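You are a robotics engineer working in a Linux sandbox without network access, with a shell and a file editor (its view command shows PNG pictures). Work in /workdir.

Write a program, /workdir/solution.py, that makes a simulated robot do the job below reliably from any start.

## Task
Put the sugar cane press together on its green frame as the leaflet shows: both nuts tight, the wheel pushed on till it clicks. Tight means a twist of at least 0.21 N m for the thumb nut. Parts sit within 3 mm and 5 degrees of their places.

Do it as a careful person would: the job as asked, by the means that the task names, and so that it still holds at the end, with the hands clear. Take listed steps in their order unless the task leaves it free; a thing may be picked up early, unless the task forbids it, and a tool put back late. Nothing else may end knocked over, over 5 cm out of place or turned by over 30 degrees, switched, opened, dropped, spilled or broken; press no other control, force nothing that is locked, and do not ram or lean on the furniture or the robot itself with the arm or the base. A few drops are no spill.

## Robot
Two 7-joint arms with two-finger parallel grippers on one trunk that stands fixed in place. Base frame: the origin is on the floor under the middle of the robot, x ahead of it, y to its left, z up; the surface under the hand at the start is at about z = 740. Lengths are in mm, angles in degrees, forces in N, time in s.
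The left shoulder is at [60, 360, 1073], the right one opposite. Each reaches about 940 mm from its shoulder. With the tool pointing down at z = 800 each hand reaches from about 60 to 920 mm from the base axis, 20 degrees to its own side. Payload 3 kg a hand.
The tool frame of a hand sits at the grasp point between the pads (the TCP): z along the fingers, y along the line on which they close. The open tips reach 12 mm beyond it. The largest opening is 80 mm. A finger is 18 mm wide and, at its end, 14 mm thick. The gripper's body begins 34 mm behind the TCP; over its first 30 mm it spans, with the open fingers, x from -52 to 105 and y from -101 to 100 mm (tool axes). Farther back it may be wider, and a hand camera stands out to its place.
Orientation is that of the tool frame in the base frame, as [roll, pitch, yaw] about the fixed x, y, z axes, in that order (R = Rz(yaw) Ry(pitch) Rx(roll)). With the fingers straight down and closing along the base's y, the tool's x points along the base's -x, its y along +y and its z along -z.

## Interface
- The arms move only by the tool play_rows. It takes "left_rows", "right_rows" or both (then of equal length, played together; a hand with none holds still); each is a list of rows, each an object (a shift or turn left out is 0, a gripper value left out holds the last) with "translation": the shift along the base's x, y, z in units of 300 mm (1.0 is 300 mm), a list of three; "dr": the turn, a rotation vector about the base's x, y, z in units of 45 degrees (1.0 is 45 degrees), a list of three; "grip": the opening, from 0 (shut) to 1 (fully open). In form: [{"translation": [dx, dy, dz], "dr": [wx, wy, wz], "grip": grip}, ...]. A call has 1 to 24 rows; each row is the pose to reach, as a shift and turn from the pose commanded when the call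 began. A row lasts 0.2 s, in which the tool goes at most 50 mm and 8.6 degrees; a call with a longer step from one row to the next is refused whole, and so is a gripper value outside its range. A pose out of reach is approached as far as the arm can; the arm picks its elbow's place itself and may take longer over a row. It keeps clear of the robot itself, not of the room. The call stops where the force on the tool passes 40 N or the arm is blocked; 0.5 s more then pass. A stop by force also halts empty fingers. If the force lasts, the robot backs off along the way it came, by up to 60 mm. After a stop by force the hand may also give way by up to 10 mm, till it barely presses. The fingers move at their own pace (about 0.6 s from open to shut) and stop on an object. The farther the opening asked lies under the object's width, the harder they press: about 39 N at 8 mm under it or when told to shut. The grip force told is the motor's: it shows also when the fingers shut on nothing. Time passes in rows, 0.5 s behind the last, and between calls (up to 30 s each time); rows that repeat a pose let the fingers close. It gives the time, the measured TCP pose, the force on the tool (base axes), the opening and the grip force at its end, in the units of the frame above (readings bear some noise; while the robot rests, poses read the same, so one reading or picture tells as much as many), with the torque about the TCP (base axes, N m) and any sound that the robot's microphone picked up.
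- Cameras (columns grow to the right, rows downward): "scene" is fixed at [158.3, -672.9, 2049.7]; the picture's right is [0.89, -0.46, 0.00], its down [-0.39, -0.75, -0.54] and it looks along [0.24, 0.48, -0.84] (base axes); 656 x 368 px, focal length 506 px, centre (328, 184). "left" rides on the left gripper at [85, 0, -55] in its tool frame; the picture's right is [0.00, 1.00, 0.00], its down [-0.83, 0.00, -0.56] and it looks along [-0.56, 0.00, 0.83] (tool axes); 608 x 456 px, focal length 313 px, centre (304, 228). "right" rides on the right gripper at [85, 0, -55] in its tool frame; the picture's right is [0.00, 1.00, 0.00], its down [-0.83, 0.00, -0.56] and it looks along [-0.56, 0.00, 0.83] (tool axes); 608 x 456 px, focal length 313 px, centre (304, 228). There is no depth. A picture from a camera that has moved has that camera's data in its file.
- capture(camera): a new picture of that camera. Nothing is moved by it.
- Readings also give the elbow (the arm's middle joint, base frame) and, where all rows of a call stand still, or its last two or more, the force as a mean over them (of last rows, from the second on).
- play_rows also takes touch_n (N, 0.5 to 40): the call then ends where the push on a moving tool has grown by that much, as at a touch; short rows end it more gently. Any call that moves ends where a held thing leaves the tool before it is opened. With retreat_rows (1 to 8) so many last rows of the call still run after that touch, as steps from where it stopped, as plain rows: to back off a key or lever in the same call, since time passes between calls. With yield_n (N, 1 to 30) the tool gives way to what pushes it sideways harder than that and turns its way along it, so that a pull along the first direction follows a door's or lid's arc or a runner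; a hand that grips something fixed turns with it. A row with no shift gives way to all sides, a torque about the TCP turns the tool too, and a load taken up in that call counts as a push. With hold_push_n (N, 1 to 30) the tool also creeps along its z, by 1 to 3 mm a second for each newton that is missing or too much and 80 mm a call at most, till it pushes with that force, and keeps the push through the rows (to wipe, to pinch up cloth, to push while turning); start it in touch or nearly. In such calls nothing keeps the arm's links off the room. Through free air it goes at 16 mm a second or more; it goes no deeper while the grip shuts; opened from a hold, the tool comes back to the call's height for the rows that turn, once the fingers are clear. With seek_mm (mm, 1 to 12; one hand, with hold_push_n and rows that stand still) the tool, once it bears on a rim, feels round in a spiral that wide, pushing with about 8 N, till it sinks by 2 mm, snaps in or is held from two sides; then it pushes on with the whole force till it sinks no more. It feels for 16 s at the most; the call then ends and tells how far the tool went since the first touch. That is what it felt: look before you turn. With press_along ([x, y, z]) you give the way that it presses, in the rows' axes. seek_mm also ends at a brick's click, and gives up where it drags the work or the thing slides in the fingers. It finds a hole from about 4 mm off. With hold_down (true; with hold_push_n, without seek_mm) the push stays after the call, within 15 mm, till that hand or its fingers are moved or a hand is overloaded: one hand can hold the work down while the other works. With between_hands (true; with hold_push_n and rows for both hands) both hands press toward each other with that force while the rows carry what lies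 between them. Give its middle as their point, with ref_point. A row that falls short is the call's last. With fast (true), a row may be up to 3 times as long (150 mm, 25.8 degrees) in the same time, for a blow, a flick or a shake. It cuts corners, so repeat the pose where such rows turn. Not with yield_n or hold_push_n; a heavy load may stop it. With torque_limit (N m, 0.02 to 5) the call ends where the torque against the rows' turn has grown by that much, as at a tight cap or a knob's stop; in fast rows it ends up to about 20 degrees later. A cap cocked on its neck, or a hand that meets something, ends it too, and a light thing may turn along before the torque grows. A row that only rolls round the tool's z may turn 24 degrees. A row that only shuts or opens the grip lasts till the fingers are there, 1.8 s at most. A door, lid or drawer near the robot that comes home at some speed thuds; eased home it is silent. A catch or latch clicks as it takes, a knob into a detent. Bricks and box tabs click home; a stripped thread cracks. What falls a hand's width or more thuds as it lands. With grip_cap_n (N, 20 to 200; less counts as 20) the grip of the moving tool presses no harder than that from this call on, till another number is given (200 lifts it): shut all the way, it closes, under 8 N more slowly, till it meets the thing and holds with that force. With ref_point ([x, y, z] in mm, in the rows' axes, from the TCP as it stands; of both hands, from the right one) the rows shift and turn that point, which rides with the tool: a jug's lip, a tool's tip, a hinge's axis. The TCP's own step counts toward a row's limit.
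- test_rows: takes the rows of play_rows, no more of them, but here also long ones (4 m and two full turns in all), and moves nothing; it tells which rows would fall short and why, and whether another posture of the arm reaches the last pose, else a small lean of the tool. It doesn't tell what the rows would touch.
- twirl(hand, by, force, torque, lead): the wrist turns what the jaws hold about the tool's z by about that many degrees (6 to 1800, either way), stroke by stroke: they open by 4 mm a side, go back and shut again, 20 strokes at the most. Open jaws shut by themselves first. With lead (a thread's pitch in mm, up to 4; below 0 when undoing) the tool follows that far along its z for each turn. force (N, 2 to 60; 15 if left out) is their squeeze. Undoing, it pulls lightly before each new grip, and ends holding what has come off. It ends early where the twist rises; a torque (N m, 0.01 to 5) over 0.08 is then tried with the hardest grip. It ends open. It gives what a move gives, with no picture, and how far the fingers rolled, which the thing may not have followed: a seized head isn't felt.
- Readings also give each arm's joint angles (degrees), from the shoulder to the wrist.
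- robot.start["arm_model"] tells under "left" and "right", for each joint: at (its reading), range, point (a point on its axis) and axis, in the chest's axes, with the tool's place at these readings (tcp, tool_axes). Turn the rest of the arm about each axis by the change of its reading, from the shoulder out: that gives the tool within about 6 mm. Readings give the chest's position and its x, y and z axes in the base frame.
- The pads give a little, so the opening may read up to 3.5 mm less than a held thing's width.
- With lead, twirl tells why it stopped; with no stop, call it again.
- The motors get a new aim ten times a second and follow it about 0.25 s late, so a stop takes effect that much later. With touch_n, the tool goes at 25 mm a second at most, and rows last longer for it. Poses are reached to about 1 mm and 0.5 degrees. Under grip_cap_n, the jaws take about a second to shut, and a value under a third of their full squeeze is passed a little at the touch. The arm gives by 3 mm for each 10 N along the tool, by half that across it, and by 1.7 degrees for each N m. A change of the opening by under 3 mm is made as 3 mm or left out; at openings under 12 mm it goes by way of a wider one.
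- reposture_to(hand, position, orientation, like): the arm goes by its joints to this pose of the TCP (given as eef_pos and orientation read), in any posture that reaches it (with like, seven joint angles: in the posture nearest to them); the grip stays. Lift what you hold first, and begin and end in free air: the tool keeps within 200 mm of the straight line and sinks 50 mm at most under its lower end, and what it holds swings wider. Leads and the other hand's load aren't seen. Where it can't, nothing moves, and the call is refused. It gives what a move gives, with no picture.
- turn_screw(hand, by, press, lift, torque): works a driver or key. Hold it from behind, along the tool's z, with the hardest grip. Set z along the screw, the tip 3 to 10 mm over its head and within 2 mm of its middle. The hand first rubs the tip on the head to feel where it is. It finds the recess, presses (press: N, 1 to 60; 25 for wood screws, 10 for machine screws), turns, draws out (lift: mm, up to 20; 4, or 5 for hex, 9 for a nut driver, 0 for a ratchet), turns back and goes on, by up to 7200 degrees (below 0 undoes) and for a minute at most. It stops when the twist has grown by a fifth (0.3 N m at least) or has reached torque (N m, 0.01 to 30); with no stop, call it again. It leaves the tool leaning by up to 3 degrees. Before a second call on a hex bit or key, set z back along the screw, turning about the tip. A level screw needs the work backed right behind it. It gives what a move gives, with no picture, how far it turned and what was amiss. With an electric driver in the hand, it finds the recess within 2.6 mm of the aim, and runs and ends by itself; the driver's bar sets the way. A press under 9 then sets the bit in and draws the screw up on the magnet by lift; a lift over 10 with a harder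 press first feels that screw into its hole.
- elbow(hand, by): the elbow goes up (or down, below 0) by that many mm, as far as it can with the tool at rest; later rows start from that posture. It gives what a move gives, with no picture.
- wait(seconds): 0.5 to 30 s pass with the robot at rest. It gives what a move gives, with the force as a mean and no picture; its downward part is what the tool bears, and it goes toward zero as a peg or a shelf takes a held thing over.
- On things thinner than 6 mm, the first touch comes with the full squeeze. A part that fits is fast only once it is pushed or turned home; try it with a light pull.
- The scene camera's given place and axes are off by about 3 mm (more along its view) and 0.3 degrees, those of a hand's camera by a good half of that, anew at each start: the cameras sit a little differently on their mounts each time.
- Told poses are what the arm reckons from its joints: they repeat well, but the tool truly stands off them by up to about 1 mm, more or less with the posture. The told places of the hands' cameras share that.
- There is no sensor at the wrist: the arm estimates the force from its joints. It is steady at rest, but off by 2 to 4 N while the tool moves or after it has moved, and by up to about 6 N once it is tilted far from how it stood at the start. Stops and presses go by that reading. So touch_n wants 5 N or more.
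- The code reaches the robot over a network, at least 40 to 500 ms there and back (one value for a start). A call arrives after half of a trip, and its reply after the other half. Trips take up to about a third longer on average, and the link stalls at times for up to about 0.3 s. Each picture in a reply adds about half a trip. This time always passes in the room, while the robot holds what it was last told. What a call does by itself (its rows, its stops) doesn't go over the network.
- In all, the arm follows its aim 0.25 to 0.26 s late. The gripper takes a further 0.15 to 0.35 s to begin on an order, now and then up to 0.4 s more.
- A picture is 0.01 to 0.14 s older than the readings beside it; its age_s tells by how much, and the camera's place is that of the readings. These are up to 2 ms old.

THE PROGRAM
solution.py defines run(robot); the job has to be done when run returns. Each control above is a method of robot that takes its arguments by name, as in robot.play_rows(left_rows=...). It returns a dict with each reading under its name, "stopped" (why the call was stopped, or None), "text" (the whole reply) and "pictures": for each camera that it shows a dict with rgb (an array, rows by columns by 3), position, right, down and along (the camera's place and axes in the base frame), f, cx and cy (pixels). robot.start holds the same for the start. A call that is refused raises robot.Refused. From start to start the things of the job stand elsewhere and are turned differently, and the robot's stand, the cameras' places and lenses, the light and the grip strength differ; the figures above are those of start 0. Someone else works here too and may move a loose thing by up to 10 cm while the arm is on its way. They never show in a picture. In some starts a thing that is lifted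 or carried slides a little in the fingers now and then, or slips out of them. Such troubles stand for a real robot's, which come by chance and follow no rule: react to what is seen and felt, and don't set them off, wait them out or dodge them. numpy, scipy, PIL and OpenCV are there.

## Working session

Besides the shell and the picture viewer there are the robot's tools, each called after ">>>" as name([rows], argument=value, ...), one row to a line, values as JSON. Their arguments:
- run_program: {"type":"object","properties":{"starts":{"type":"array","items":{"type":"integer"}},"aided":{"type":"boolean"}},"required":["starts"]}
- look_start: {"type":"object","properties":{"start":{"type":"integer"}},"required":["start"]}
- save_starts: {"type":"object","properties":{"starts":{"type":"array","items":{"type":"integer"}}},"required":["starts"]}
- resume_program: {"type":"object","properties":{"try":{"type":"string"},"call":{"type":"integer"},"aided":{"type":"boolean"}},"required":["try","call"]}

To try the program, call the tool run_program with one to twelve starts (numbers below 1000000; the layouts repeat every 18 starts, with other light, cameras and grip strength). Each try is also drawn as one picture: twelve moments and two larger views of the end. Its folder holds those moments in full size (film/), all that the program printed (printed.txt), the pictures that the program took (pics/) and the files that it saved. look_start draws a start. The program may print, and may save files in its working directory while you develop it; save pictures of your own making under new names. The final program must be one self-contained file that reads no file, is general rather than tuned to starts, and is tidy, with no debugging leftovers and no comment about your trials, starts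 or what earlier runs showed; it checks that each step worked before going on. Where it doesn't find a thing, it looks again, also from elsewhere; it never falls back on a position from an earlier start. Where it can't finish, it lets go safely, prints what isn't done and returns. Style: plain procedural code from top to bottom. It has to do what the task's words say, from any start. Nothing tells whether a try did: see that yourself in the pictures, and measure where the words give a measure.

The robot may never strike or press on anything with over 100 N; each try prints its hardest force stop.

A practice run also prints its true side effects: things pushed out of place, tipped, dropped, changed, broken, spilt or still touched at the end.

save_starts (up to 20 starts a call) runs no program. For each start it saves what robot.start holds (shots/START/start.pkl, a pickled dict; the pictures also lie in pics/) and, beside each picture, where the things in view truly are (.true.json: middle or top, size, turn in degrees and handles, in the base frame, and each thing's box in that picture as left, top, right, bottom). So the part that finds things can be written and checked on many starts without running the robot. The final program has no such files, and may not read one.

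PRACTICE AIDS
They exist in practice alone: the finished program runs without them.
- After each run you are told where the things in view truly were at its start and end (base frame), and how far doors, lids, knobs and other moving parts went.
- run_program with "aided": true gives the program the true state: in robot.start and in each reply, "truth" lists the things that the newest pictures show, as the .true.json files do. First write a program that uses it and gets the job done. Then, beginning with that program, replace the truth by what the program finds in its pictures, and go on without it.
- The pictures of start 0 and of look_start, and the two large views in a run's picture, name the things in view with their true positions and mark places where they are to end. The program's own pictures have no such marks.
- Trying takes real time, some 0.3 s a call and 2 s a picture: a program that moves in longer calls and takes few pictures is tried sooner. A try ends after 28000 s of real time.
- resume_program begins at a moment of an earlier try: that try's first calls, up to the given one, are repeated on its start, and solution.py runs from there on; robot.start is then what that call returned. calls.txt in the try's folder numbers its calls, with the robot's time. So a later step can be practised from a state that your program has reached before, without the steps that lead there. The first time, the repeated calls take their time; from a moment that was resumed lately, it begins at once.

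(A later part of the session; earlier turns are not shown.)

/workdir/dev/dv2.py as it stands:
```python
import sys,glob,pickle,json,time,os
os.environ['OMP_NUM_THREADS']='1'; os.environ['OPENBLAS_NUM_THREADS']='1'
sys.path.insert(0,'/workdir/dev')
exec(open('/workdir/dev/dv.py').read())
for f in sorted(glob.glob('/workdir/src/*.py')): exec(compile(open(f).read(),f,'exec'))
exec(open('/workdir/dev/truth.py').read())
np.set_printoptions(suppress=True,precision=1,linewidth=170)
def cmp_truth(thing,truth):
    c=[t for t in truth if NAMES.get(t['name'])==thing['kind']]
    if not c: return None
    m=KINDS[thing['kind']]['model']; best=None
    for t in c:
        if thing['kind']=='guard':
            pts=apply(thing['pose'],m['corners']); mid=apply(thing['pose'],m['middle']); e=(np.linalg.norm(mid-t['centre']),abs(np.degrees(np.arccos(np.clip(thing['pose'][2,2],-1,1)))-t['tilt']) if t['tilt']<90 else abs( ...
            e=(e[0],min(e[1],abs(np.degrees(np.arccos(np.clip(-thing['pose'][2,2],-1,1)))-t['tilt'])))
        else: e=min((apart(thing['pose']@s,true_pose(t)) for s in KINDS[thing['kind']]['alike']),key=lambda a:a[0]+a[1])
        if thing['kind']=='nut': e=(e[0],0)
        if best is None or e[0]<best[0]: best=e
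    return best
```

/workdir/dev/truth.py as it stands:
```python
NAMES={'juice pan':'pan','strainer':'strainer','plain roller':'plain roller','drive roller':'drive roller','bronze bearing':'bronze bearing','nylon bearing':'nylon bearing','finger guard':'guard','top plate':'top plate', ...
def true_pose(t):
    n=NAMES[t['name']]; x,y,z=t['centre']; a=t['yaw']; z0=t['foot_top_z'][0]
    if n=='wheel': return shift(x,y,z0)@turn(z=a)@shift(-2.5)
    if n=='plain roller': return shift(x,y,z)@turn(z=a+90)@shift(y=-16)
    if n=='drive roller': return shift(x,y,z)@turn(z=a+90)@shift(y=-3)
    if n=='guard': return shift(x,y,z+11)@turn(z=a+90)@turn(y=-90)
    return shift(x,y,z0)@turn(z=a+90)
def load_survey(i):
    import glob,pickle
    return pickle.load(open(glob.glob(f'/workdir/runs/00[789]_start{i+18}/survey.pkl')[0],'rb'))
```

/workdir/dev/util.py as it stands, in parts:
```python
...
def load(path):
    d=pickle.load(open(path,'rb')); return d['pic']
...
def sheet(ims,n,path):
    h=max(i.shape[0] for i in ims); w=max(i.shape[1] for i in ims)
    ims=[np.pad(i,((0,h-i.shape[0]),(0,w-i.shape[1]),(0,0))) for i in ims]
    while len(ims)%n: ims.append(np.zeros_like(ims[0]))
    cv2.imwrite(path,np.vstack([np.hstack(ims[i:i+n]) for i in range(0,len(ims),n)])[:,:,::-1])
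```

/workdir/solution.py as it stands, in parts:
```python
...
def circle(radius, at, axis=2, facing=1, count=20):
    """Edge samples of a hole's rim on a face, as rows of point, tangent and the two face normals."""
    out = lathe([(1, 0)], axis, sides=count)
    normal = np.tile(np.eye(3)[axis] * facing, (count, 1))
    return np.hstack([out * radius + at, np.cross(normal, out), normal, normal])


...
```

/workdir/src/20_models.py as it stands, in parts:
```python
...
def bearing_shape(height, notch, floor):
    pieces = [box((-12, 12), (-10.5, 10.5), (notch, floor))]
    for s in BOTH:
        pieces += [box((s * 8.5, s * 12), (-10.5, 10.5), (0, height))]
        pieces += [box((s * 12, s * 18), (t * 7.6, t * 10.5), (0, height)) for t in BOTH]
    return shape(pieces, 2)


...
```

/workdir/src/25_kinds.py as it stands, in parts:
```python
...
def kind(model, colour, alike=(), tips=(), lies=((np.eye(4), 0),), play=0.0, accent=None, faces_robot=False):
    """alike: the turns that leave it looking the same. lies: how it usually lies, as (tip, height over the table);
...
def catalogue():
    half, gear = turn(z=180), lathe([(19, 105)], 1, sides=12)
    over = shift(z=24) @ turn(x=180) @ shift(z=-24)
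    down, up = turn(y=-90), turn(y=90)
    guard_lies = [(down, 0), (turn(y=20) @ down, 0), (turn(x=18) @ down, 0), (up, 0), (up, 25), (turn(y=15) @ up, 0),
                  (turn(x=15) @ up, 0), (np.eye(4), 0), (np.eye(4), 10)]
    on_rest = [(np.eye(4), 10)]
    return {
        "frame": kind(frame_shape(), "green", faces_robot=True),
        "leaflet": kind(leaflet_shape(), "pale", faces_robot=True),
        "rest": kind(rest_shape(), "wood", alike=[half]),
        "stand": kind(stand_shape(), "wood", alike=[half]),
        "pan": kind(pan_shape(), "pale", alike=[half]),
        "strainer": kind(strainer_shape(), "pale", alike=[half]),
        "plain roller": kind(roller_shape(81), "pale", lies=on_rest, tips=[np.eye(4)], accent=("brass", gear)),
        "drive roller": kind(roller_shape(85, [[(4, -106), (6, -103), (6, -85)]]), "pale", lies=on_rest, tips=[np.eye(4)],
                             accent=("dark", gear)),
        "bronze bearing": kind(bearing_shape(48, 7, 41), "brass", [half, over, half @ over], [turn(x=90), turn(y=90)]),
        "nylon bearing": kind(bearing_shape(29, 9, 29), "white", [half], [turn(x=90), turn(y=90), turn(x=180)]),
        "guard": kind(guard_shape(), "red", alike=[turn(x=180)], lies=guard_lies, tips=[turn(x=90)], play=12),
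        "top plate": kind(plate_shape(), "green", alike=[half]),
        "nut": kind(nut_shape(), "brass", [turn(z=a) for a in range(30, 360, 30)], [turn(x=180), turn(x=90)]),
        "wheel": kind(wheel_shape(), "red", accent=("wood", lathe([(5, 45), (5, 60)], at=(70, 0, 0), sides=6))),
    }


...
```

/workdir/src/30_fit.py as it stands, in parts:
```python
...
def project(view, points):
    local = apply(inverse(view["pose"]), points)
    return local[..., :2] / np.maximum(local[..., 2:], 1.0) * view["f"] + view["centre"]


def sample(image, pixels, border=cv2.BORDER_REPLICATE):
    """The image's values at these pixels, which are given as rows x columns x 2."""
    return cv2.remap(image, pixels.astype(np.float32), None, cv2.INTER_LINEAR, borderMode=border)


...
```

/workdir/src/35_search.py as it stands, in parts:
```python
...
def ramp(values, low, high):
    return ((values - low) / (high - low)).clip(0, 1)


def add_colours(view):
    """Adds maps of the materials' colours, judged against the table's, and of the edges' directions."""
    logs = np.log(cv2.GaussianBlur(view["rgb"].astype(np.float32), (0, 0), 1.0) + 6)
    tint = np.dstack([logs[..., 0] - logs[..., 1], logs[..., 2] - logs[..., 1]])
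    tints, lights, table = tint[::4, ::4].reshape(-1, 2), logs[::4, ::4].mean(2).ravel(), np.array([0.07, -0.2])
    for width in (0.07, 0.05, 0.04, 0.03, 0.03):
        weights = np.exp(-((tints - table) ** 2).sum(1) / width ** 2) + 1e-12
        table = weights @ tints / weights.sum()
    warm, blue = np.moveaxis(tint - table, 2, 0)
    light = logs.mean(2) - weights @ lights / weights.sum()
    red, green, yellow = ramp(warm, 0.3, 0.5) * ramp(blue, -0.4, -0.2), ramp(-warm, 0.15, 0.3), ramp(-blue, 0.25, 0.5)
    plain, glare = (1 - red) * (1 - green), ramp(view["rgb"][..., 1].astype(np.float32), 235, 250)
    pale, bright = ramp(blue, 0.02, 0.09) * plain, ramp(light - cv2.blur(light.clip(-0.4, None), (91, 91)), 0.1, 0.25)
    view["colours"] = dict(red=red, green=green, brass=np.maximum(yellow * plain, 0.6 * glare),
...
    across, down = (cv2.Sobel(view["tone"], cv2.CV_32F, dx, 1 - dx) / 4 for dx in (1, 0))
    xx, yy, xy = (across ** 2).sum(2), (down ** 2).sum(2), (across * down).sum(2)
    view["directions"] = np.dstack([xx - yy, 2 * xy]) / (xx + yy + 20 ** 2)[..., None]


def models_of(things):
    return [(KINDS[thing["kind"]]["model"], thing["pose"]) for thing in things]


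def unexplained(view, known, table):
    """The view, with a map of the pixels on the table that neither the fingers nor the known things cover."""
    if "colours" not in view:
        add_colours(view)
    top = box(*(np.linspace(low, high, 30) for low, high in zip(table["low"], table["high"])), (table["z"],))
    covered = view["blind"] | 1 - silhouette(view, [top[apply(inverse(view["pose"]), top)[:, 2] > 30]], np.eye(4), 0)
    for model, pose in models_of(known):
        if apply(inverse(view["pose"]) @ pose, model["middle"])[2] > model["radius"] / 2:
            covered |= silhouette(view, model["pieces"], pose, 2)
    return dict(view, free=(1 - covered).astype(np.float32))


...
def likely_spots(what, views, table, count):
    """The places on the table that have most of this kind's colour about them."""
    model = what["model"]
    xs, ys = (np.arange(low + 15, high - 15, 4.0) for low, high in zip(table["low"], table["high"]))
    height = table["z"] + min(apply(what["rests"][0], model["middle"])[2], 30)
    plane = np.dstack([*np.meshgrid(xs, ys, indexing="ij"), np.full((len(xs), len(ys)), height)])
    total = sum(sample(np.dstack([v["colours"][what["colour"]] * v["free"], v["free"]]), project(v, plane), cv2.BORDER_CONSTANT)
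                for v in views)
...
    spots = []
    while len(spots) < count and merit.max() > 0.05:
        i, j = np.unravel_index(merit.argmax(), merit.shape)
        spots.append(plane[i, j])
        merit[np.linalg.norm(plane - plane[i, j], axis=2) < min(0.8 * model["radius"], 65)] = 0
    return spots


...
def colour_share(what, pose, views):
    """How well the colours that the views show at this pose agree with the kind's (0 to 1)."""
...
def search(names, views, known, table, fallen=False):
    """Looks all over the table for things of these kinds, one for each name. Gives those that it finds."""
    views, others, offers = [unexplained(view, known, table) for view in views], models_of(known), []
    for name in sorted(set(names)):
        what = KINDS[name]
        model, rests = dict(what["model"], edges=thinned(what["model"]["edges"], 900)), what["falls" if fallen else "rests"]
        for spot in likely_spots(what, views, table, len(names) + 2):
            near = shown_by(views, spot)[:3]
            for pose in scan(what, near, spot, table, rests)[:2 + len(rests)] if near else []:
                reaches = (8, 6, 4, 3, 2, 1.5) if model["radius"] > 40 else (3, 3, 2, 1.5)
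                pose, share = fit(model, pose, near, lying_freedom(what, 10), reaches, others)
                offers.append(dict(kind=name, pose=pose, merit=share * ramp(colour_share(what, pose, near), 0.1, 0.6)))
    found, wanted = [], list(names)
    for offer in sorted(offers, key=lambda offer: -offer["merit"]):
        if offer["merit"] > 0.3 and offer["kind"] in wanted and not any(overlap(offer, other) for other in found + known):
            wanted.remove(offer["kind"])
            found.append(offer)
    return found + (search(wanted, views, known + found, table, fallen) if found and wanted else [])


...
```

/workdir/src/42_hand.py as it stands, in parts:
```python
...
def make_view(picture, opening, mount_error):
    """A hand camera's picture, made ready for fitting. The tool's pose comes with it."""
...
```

View /tmp/a.png

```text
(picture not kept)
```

```bash
cd /workdir && python - <<'EOF'
import re
p='src/35_search.py'; s=open(p).read()
s=s.replace('''    view["colours"] = dict(red=red, green=green, brass=np.maximum(yellow * plain, 0.6 * glare),
                           wood=ramp(warm, 0.06, 0.14) * (1 - red) * ramp(blue, -0.7, -0.45),
                           pale=ramp(blue, 0.02, 0.09) * plain, dark=ramp(-light, 0.3, 0.7) * plain * (1 - yellow))
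''','''    pale, bright = ramp(blue, 0.02, 0.09) * plain, ramp(light - cv2.blur(light.clip(-0.4), (91, 91)), 0.1, 0.25)
    view["colours"] = dict(red=red, green=green, brass=np.maximum(yellow * plain, 0.6 * glare),
                           wood=ramp(warm, 0.06, 0.14) * (1 - red) * ramp(blue, -0.7, -0.45), pale=pale,
                           white=np.maximum(pale, bright * plain * (1 - yellow)), dark=ramp(-light, 0.3, 0.7) * plain * (1 - yellow))
''')
s=s.replace('''    merit = cv2.GaussianBlur(total[..., 0] / (total[..., 1] + 0.3), (0, 0), min(model["radius"], 110) / 12)
''','''    near, around = (cv2.GaussianBlur(total[..., 0] / (total[..., 1] + 0.3), (0, 0), min(model["radius"], 110) / k) for k in (12, 4))
    merit = near - around * (model["radius"] < 40)
''')
s=s.replace('merit.max() > 0.08','merit.max() > 0.05')
s=s.replace('''    views, others, offers = [unexplained(view, known, table) for view in views], models_of(known), []
''','''    plain_views = views
    views, others, offers = [unexplained(view, known, table) for view in views], models_of(known), []
''')
s=s.replace('''            found.append(offer)
    return found
''','''            found.append(offer)
    return found + (search(wanted, plain_views, known + found, table, fallen) if found and wanted else [])
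''')
s=s.replace('''    if "colours" not in view:
        add_colours(view)
''','''    if "colours" not in view:
        add_colours(view)
''')
s=s.replace('''    plain_views = views
''','').replace('search(wanted, plain_views,','search(wanted, views,')
s=s.replace('light.clip(-0.4)','light.clip(-0.4, None)')
open(p,'w').write(s)
p='src/25_kinds.py'; s=open(p).read()
s=s.replace('kind(bearing_shape(29, 9, 29), "pale"','kind(bearing_shape(29, 9, 29), "white"')
open(p,'w').write(s)
EOF
(python dev/t_search.py 0 1 2 3 4 5 6 7 8 > /tmp/s1.txt 2>&1 &) ; python dev/t_search.py 9 10 11 12 13 14 15 16 17 > /tmp/s2.txt 2>&1; sleep 20; cat /tmp/s1.txt /tmp/s2.txt | sed 's/\[[^F]*F/ F/'
```

```text
0  F[615.   39.1 740.8] 0.1 0.58 | lea87 gua73 whe68 top69 str75 pan68 pla52 dri48 sta71 res62 nut74 nut67 bro59 bro57 nyl68 nyl63 27s
1  F[514.5 -10.8 742.1] -0.0 0.58 | lea70 gua72 whe67 top66 pan79 str63 pla54 dri53 res63 sta62 nut79 nut68 bro65 bro58 MISSING['nylon bearing'] nyl70 28s
2  F[514.7 -10.6 739.9] -0.3 0.54 | lea71 whe79 gua68 top73 pan78 str58 pla55 dri49 sta65 res57 bro62 nut61 nut59 bro59 MISSING['nylon bearing'] nyl65 27s
3  F[662.1  43.1 739.9] 0.1 0.53 | lea55 whe76 gua71!(5,1) top69 pan74 str59 pla49 dri37 sta70 res49 bro60!(4,0) nut56 bro54 nut47 nyl53 nyl42 20s
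4  F[563.7  -9.1 739.7] 0.1 0.60 | lea79 gua75 whe70 top63 pan66 str64 dri48 pla42 sta64 res57 nut69 nut68 bro62 bro38 nyl63 nyl63 26s
5  F[ 513.6 -111.6  739.8] -0.2 0.59 | lea78 whe72 gua57!(4,0) top62 pan75!(5,0) str64 pla49 dri45 sta67 res59 nut66 bro62 bro62 nut50 nyl65 nyl61 25s
6  F[513.8 -58.4 739.9] -0.0 0.53 | lea82 whe76 gua63 top63 pan73 str55 pla52 dri47 sta72 res56 bro63 nut61 nut54 bro49 MISSING['nylon bearing'] nyl58 23s
7  F[564.9 -12.1 741.4] -0.4 0.55 | lea75 gua64 whe71 top68 pan73 str72 pla56 dri52 sta65!(4,0) res62 nut67 bro63 bro62 nut61 MISSING['nylon bearing'] nyl63 29s
8  F[614.3 -10.  740.8] 0.3 0.58 | lea86 whe71 gua68!(4,0) top69 pan71 str68 dri52 pla43 sta68 res64 nut80 bro64 nut63 bro56 nyl74 nyl62 25s
9  F[566.   89.7 738.5] -0.0 0.59 | lea63!(5,0) gua75 whe75 top66 str78 pan69 dri47 pla45 sta67!(4,0) res56 nut74 nut65 bro61 bro59 MISSING['nylon bearing'] nyl66 24s
10  F[563.9  38.  741.6] -0.0 0.47 | lea70 gua79 whe70 top67 pan72 str55 pla46 dri43 sta68 res51 nut72 bro57 nut54 bro40 nyl66 nyl64 29s
11  F[563.9 -58.7 740.8] 0.1 0.57 | lea79 whe76 gua68 top65 str83 pan73 pla52 dri49 sta68 res66 nut74 bro74 nut70 bro65 MISSING['nylon bearing'] nyl72 25s
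12  F[664.1 -10.6 739.9] -0.4 0.56 | lea76 gua79!(4,1) whe78 top72 pan84 str77 pla57 dri55 sta72 res67 nut73 bro63 nut61 bro55 nyl66 nyl63 22s
13  F[514.4  39.9 741.4] 0.1 0.66 | lea89 gua82 whe76 top73 pan84 str72 pla58 dri55 res67 sta67 nut81 nut78 bro68 bro66 MISSING['nylon bearing'] nyl75 25s
14  F[464.1  91.4 741.5] -0.0 0.57 | lea83 whe70 gua63 top67 str85 pan72 pla53 dri44 sta58 res58 nut68 bro60 nut56 bro48 MISSING['nylon bearing'] nyl64 26s
15  F[515.1 -11.3 738.6] 0.2 0.60 | lea81 gua82 whe74 top70 pan75!(4,0) str73 pla58 dri54 sta67!(5,0) res60 nut74 bro68 nut67 bro58 nyl77 nyl65 26s
16  F[665.4  -9.7 740.6] -0.0 0.61 | lea84 gua80 whe78 top75 pan80 str76 dri55 pla52 sta71 res68 nut74 nut72 bro69 bro68 nyl75 nyl74 24s
17  F[464.9  90.2 739.3] -0.5 0.54 | lea73 gua83 whe80 top76 pan81 str66 pla55 dri51 sta68 res58 bro57 bro56 nut52 nut48 nyl79 nyl64 26s
```

```bash
cd /workdir && cat > dev/v_miss3.py <<'EOF'
exec(open('/workdir/dev/dv2.py').read())
ims=[]; name='nylon bearing'
for i in [1,2,6,7,9,11]:
    d=load_survey(i); known=pickle.load(open(f'dev/known{i}.pkl','rb'))
    views=[make_view(d[f's{s}']['pic'],80,np.eye(4)) for s in range(5)]
    F=known[0]['pose']; table=dict(z=F[2,3],low=F[:2,3]+(-270,-590),high=F[:2,3]+(445,605))
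    views=[unexplained(v,known,table) for v in views]; what=KINDS[name]
    xs, ys = (np.arange(low + 15, high - 15, 2.0) for low, high in zip(table["low"], table["high"]))
    plane = np.dstack([*np.meshgrid(xs, ys, indexing="ij"), np.full((len(xs), len(ys)), 755)])
    tot=sum(sample(np.dstack([v['colours']['white']*v['free'],v['colours']['pale']*v['free'],v['free']]),project(v,plane),cv2.BORDER_CONSTANT) for v in views)
    im=(255*np.dstack([tot[...,0]/(tot[...,2]+.3),tot[...,1]/(tot[...,2]+.3),tot[...,2]/8])).astype(np.uint8)
    for s in likely_spots(what,views,table,4): cv2.circle(im,(int((s[1]-ys[0])/2),int((s[0]-xs[0])/2)),12,(255,0,255),1)
    for s in range(5):
        for t in d[f's{s}']['truth']:
            if t['name']==name: cv2.circle(im,(int((t['centre'][1]-ys[0])/2),int((t['centre'][0]-xs[0])/2)),16,(0,255,0),1)
    ims.append(im)
sheet(ims,2,'/tmp/a.png')
EOF
python dev/v_miss3.py
```

```text
(no output)
```

View /tmp/a.png

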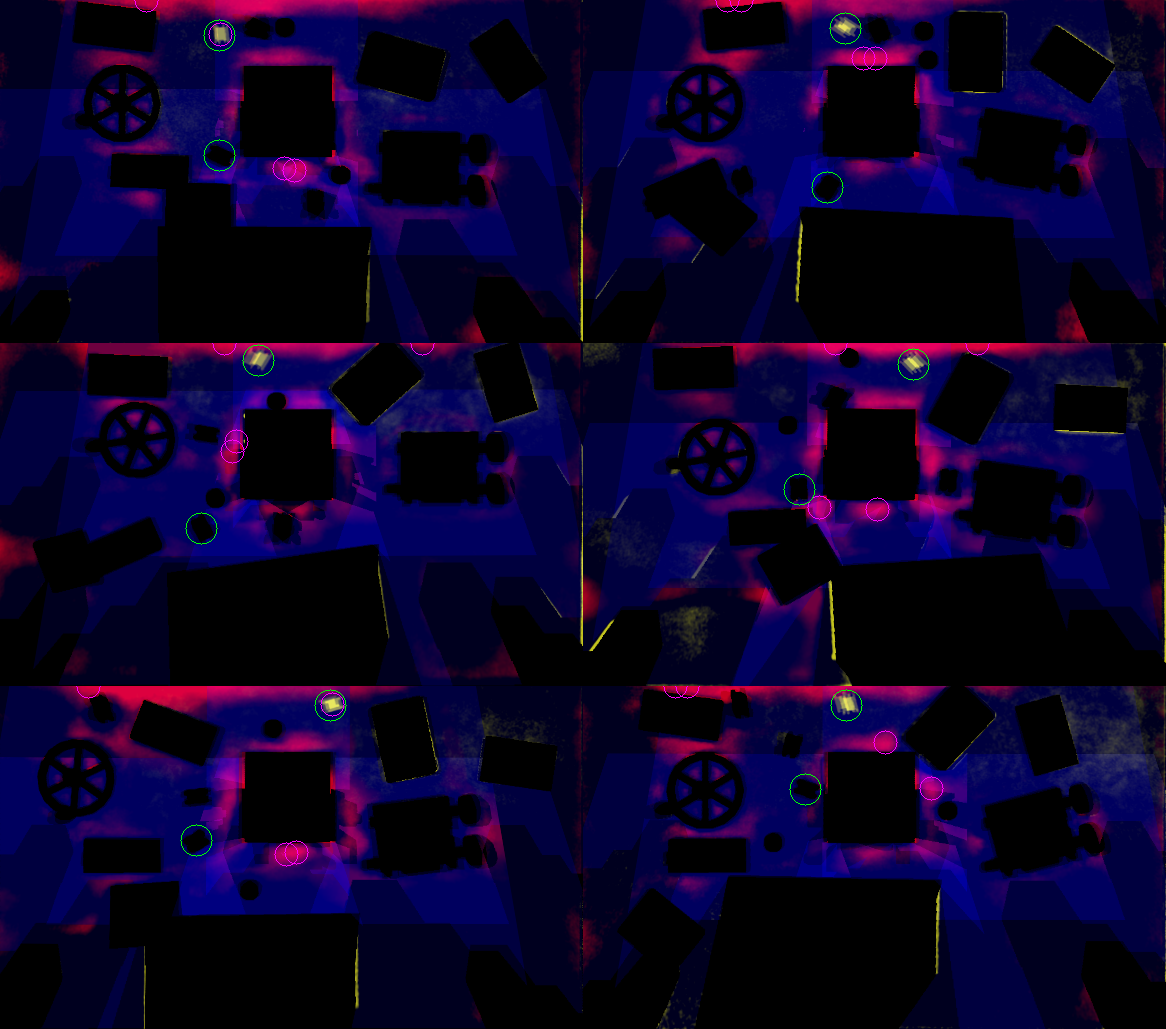

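```bash
cd /workdir && python - <<'EOF'
p='src/35_search.py'; s=open(p).read()
a=s.index('    pale, bright ='); b=s.index('    across, down =')
s=s[:a]+'''    view["colours"] = dict(red=red, green=green, brass=np.maximum(yellow * plain, 0.6 * glare),
                           wood=ramp(warm, 0.06, 0.14) * (1 - red) * ramp(blue, -0.7, -0.45),
                           pale=ramp(blue, 0.02, 0.08) * plain, dark=ramp(-light, 0.3, 0.7) * plain * (1 - yellow))
'''+s[b:]
s=s.replace('ramp(colour_share(what, pose, near), 0.1, 0.6)','ramp(colour_share(what, pose, near), 0.1, 0.5)')
s=s.replace('len(names) + 2)','len(names) + 3)')
open(p,'w').write(s)
p='src/25_kinds.py'; s=open(p).read()
s=s.replace('kind(bearing_shape(29, 9, 29), "white"','kind(bearing_shape(29, 9, 29), "pale"')
open(p,'w').write(s)
EOF
python dev/t_search.py 0 1 2 3 4 5 6 7 8 > /tmp/s1.txt 2>&1 &
python dev/t_search.py 9 10 11 12 13 14 15 16 17 > /tmp/s2.txt 2>&1; wait; cat /tmp/s1.txt /tmp/s2.txt | sed 's/\[[^F]*F.*|/ /'
```

```text
0   lea87 gua73 whe68 top69 str75 pan68 pla52 dri48 sta71 res62 nut74 bro68 nut67 bro59 nyl68 nyl63 31s
1   lea70 gua73 whe67 top66 pan79 str63 pla55 dri53 res63 sta63 nut79 nut68 bro65 bro58 nyl70 nyl56 32s
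2   lea71 whe80 gua68 top73 pan78 str58 pla55 dri49 sta65 res57 bro62 nut61 nut59 bro59 nyl65 nyl58 32s
3   lea60 whe76 gua71!(5,1) top69 pan74 str59 pla49 dri37 sta70 res49 bro60!(4,0) nut56 bro54 nut47 nyl58 nyl43 25s
4   lea79 gua75 whe70 top63 pan66 str64 dri48 pla43 sta63 res57 nut69 nut68 bro62 bro47 nyl63 nyl63 29s
5   lea90 whe72 gua57!(4,0) top62 pan75!(5,0) str64 pla49 dri45 sta67 res59 nut66 nut62 bro62 bro62 nyl67 nyl65 29s
6   lea82 whe76 gua63 top63 pan76 str55 pla53 dri47 sta72 res56 bro63 nut61 nut54 bro49 nyl58 nyl55 26s
7   lea75 whe71 gua64 top69 pan73 str72 pla56 dri52 sta65!(4,0) res62 nut67 bro63 bro62 nut61 nyl64 nyl62 30s
8   lea91 whe71 gua68!(4,0) top69 pan71 str68 dri52 pla51 sta68 res64 nut80 bro64 nut63 bro56 nyl74 nyl68 29s
9   lea63!(5,0) gua75 whe75 top66 str78 pan69 dri47 pla45 sta67!(4,0) res56 nut74 bro70 nut65 bro59 nyl69 nyl66 28s
10   lea70 gua79 whe75 top67 pan72 str55 pla46 dri43 sta68 res51 nut72 bro57 nut54 bro50 nyl66 nyl64 34s
11   lea79 whe76 gua68 top65 str83 pan73 pla52 dri49 sta68 res66 nut74 bro74 nut70 bro65 nyl72 nyl63 29s
12   lea76 gua80!(4,1) whe78 top72 pan84 str77 pla57 dri55 sta72 res67 nut72 bro63 nut61 bro55 nyl66 nyl63 26s
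13   lea89 gua82 whe76 top73 pan84 str71 pla58 dri55 res67 sta67 nut81 nut78 bro67 bro66 nyl75 nyl72 29s
14   lea94 whe70 gua63 top67 str85 pan72 pla53 dri45 sta58 res58 nut72 nut63 bro60 bro48 nyl67 nyl65 29s
15   lea81 gua82 whe74 top70 pan75!(4,0) str73 pla58 dri54 sta67!(5,0) res60 nut74 bro68 nut67 bro58 nyl77 nyl68 29s
16   lea84 gua80 whe78 top75 pan80 str76 dri55 pla52 sta71 res68 nut74 nut72 bro69 bro68 nyl75 nyl74 28s
17   lea73 gua83 whe80 top76 pan81 str80 pla55 dri51 sta68 res58 nut62 nut59 bro57 bro56 nyl79 nyl64 32s
```

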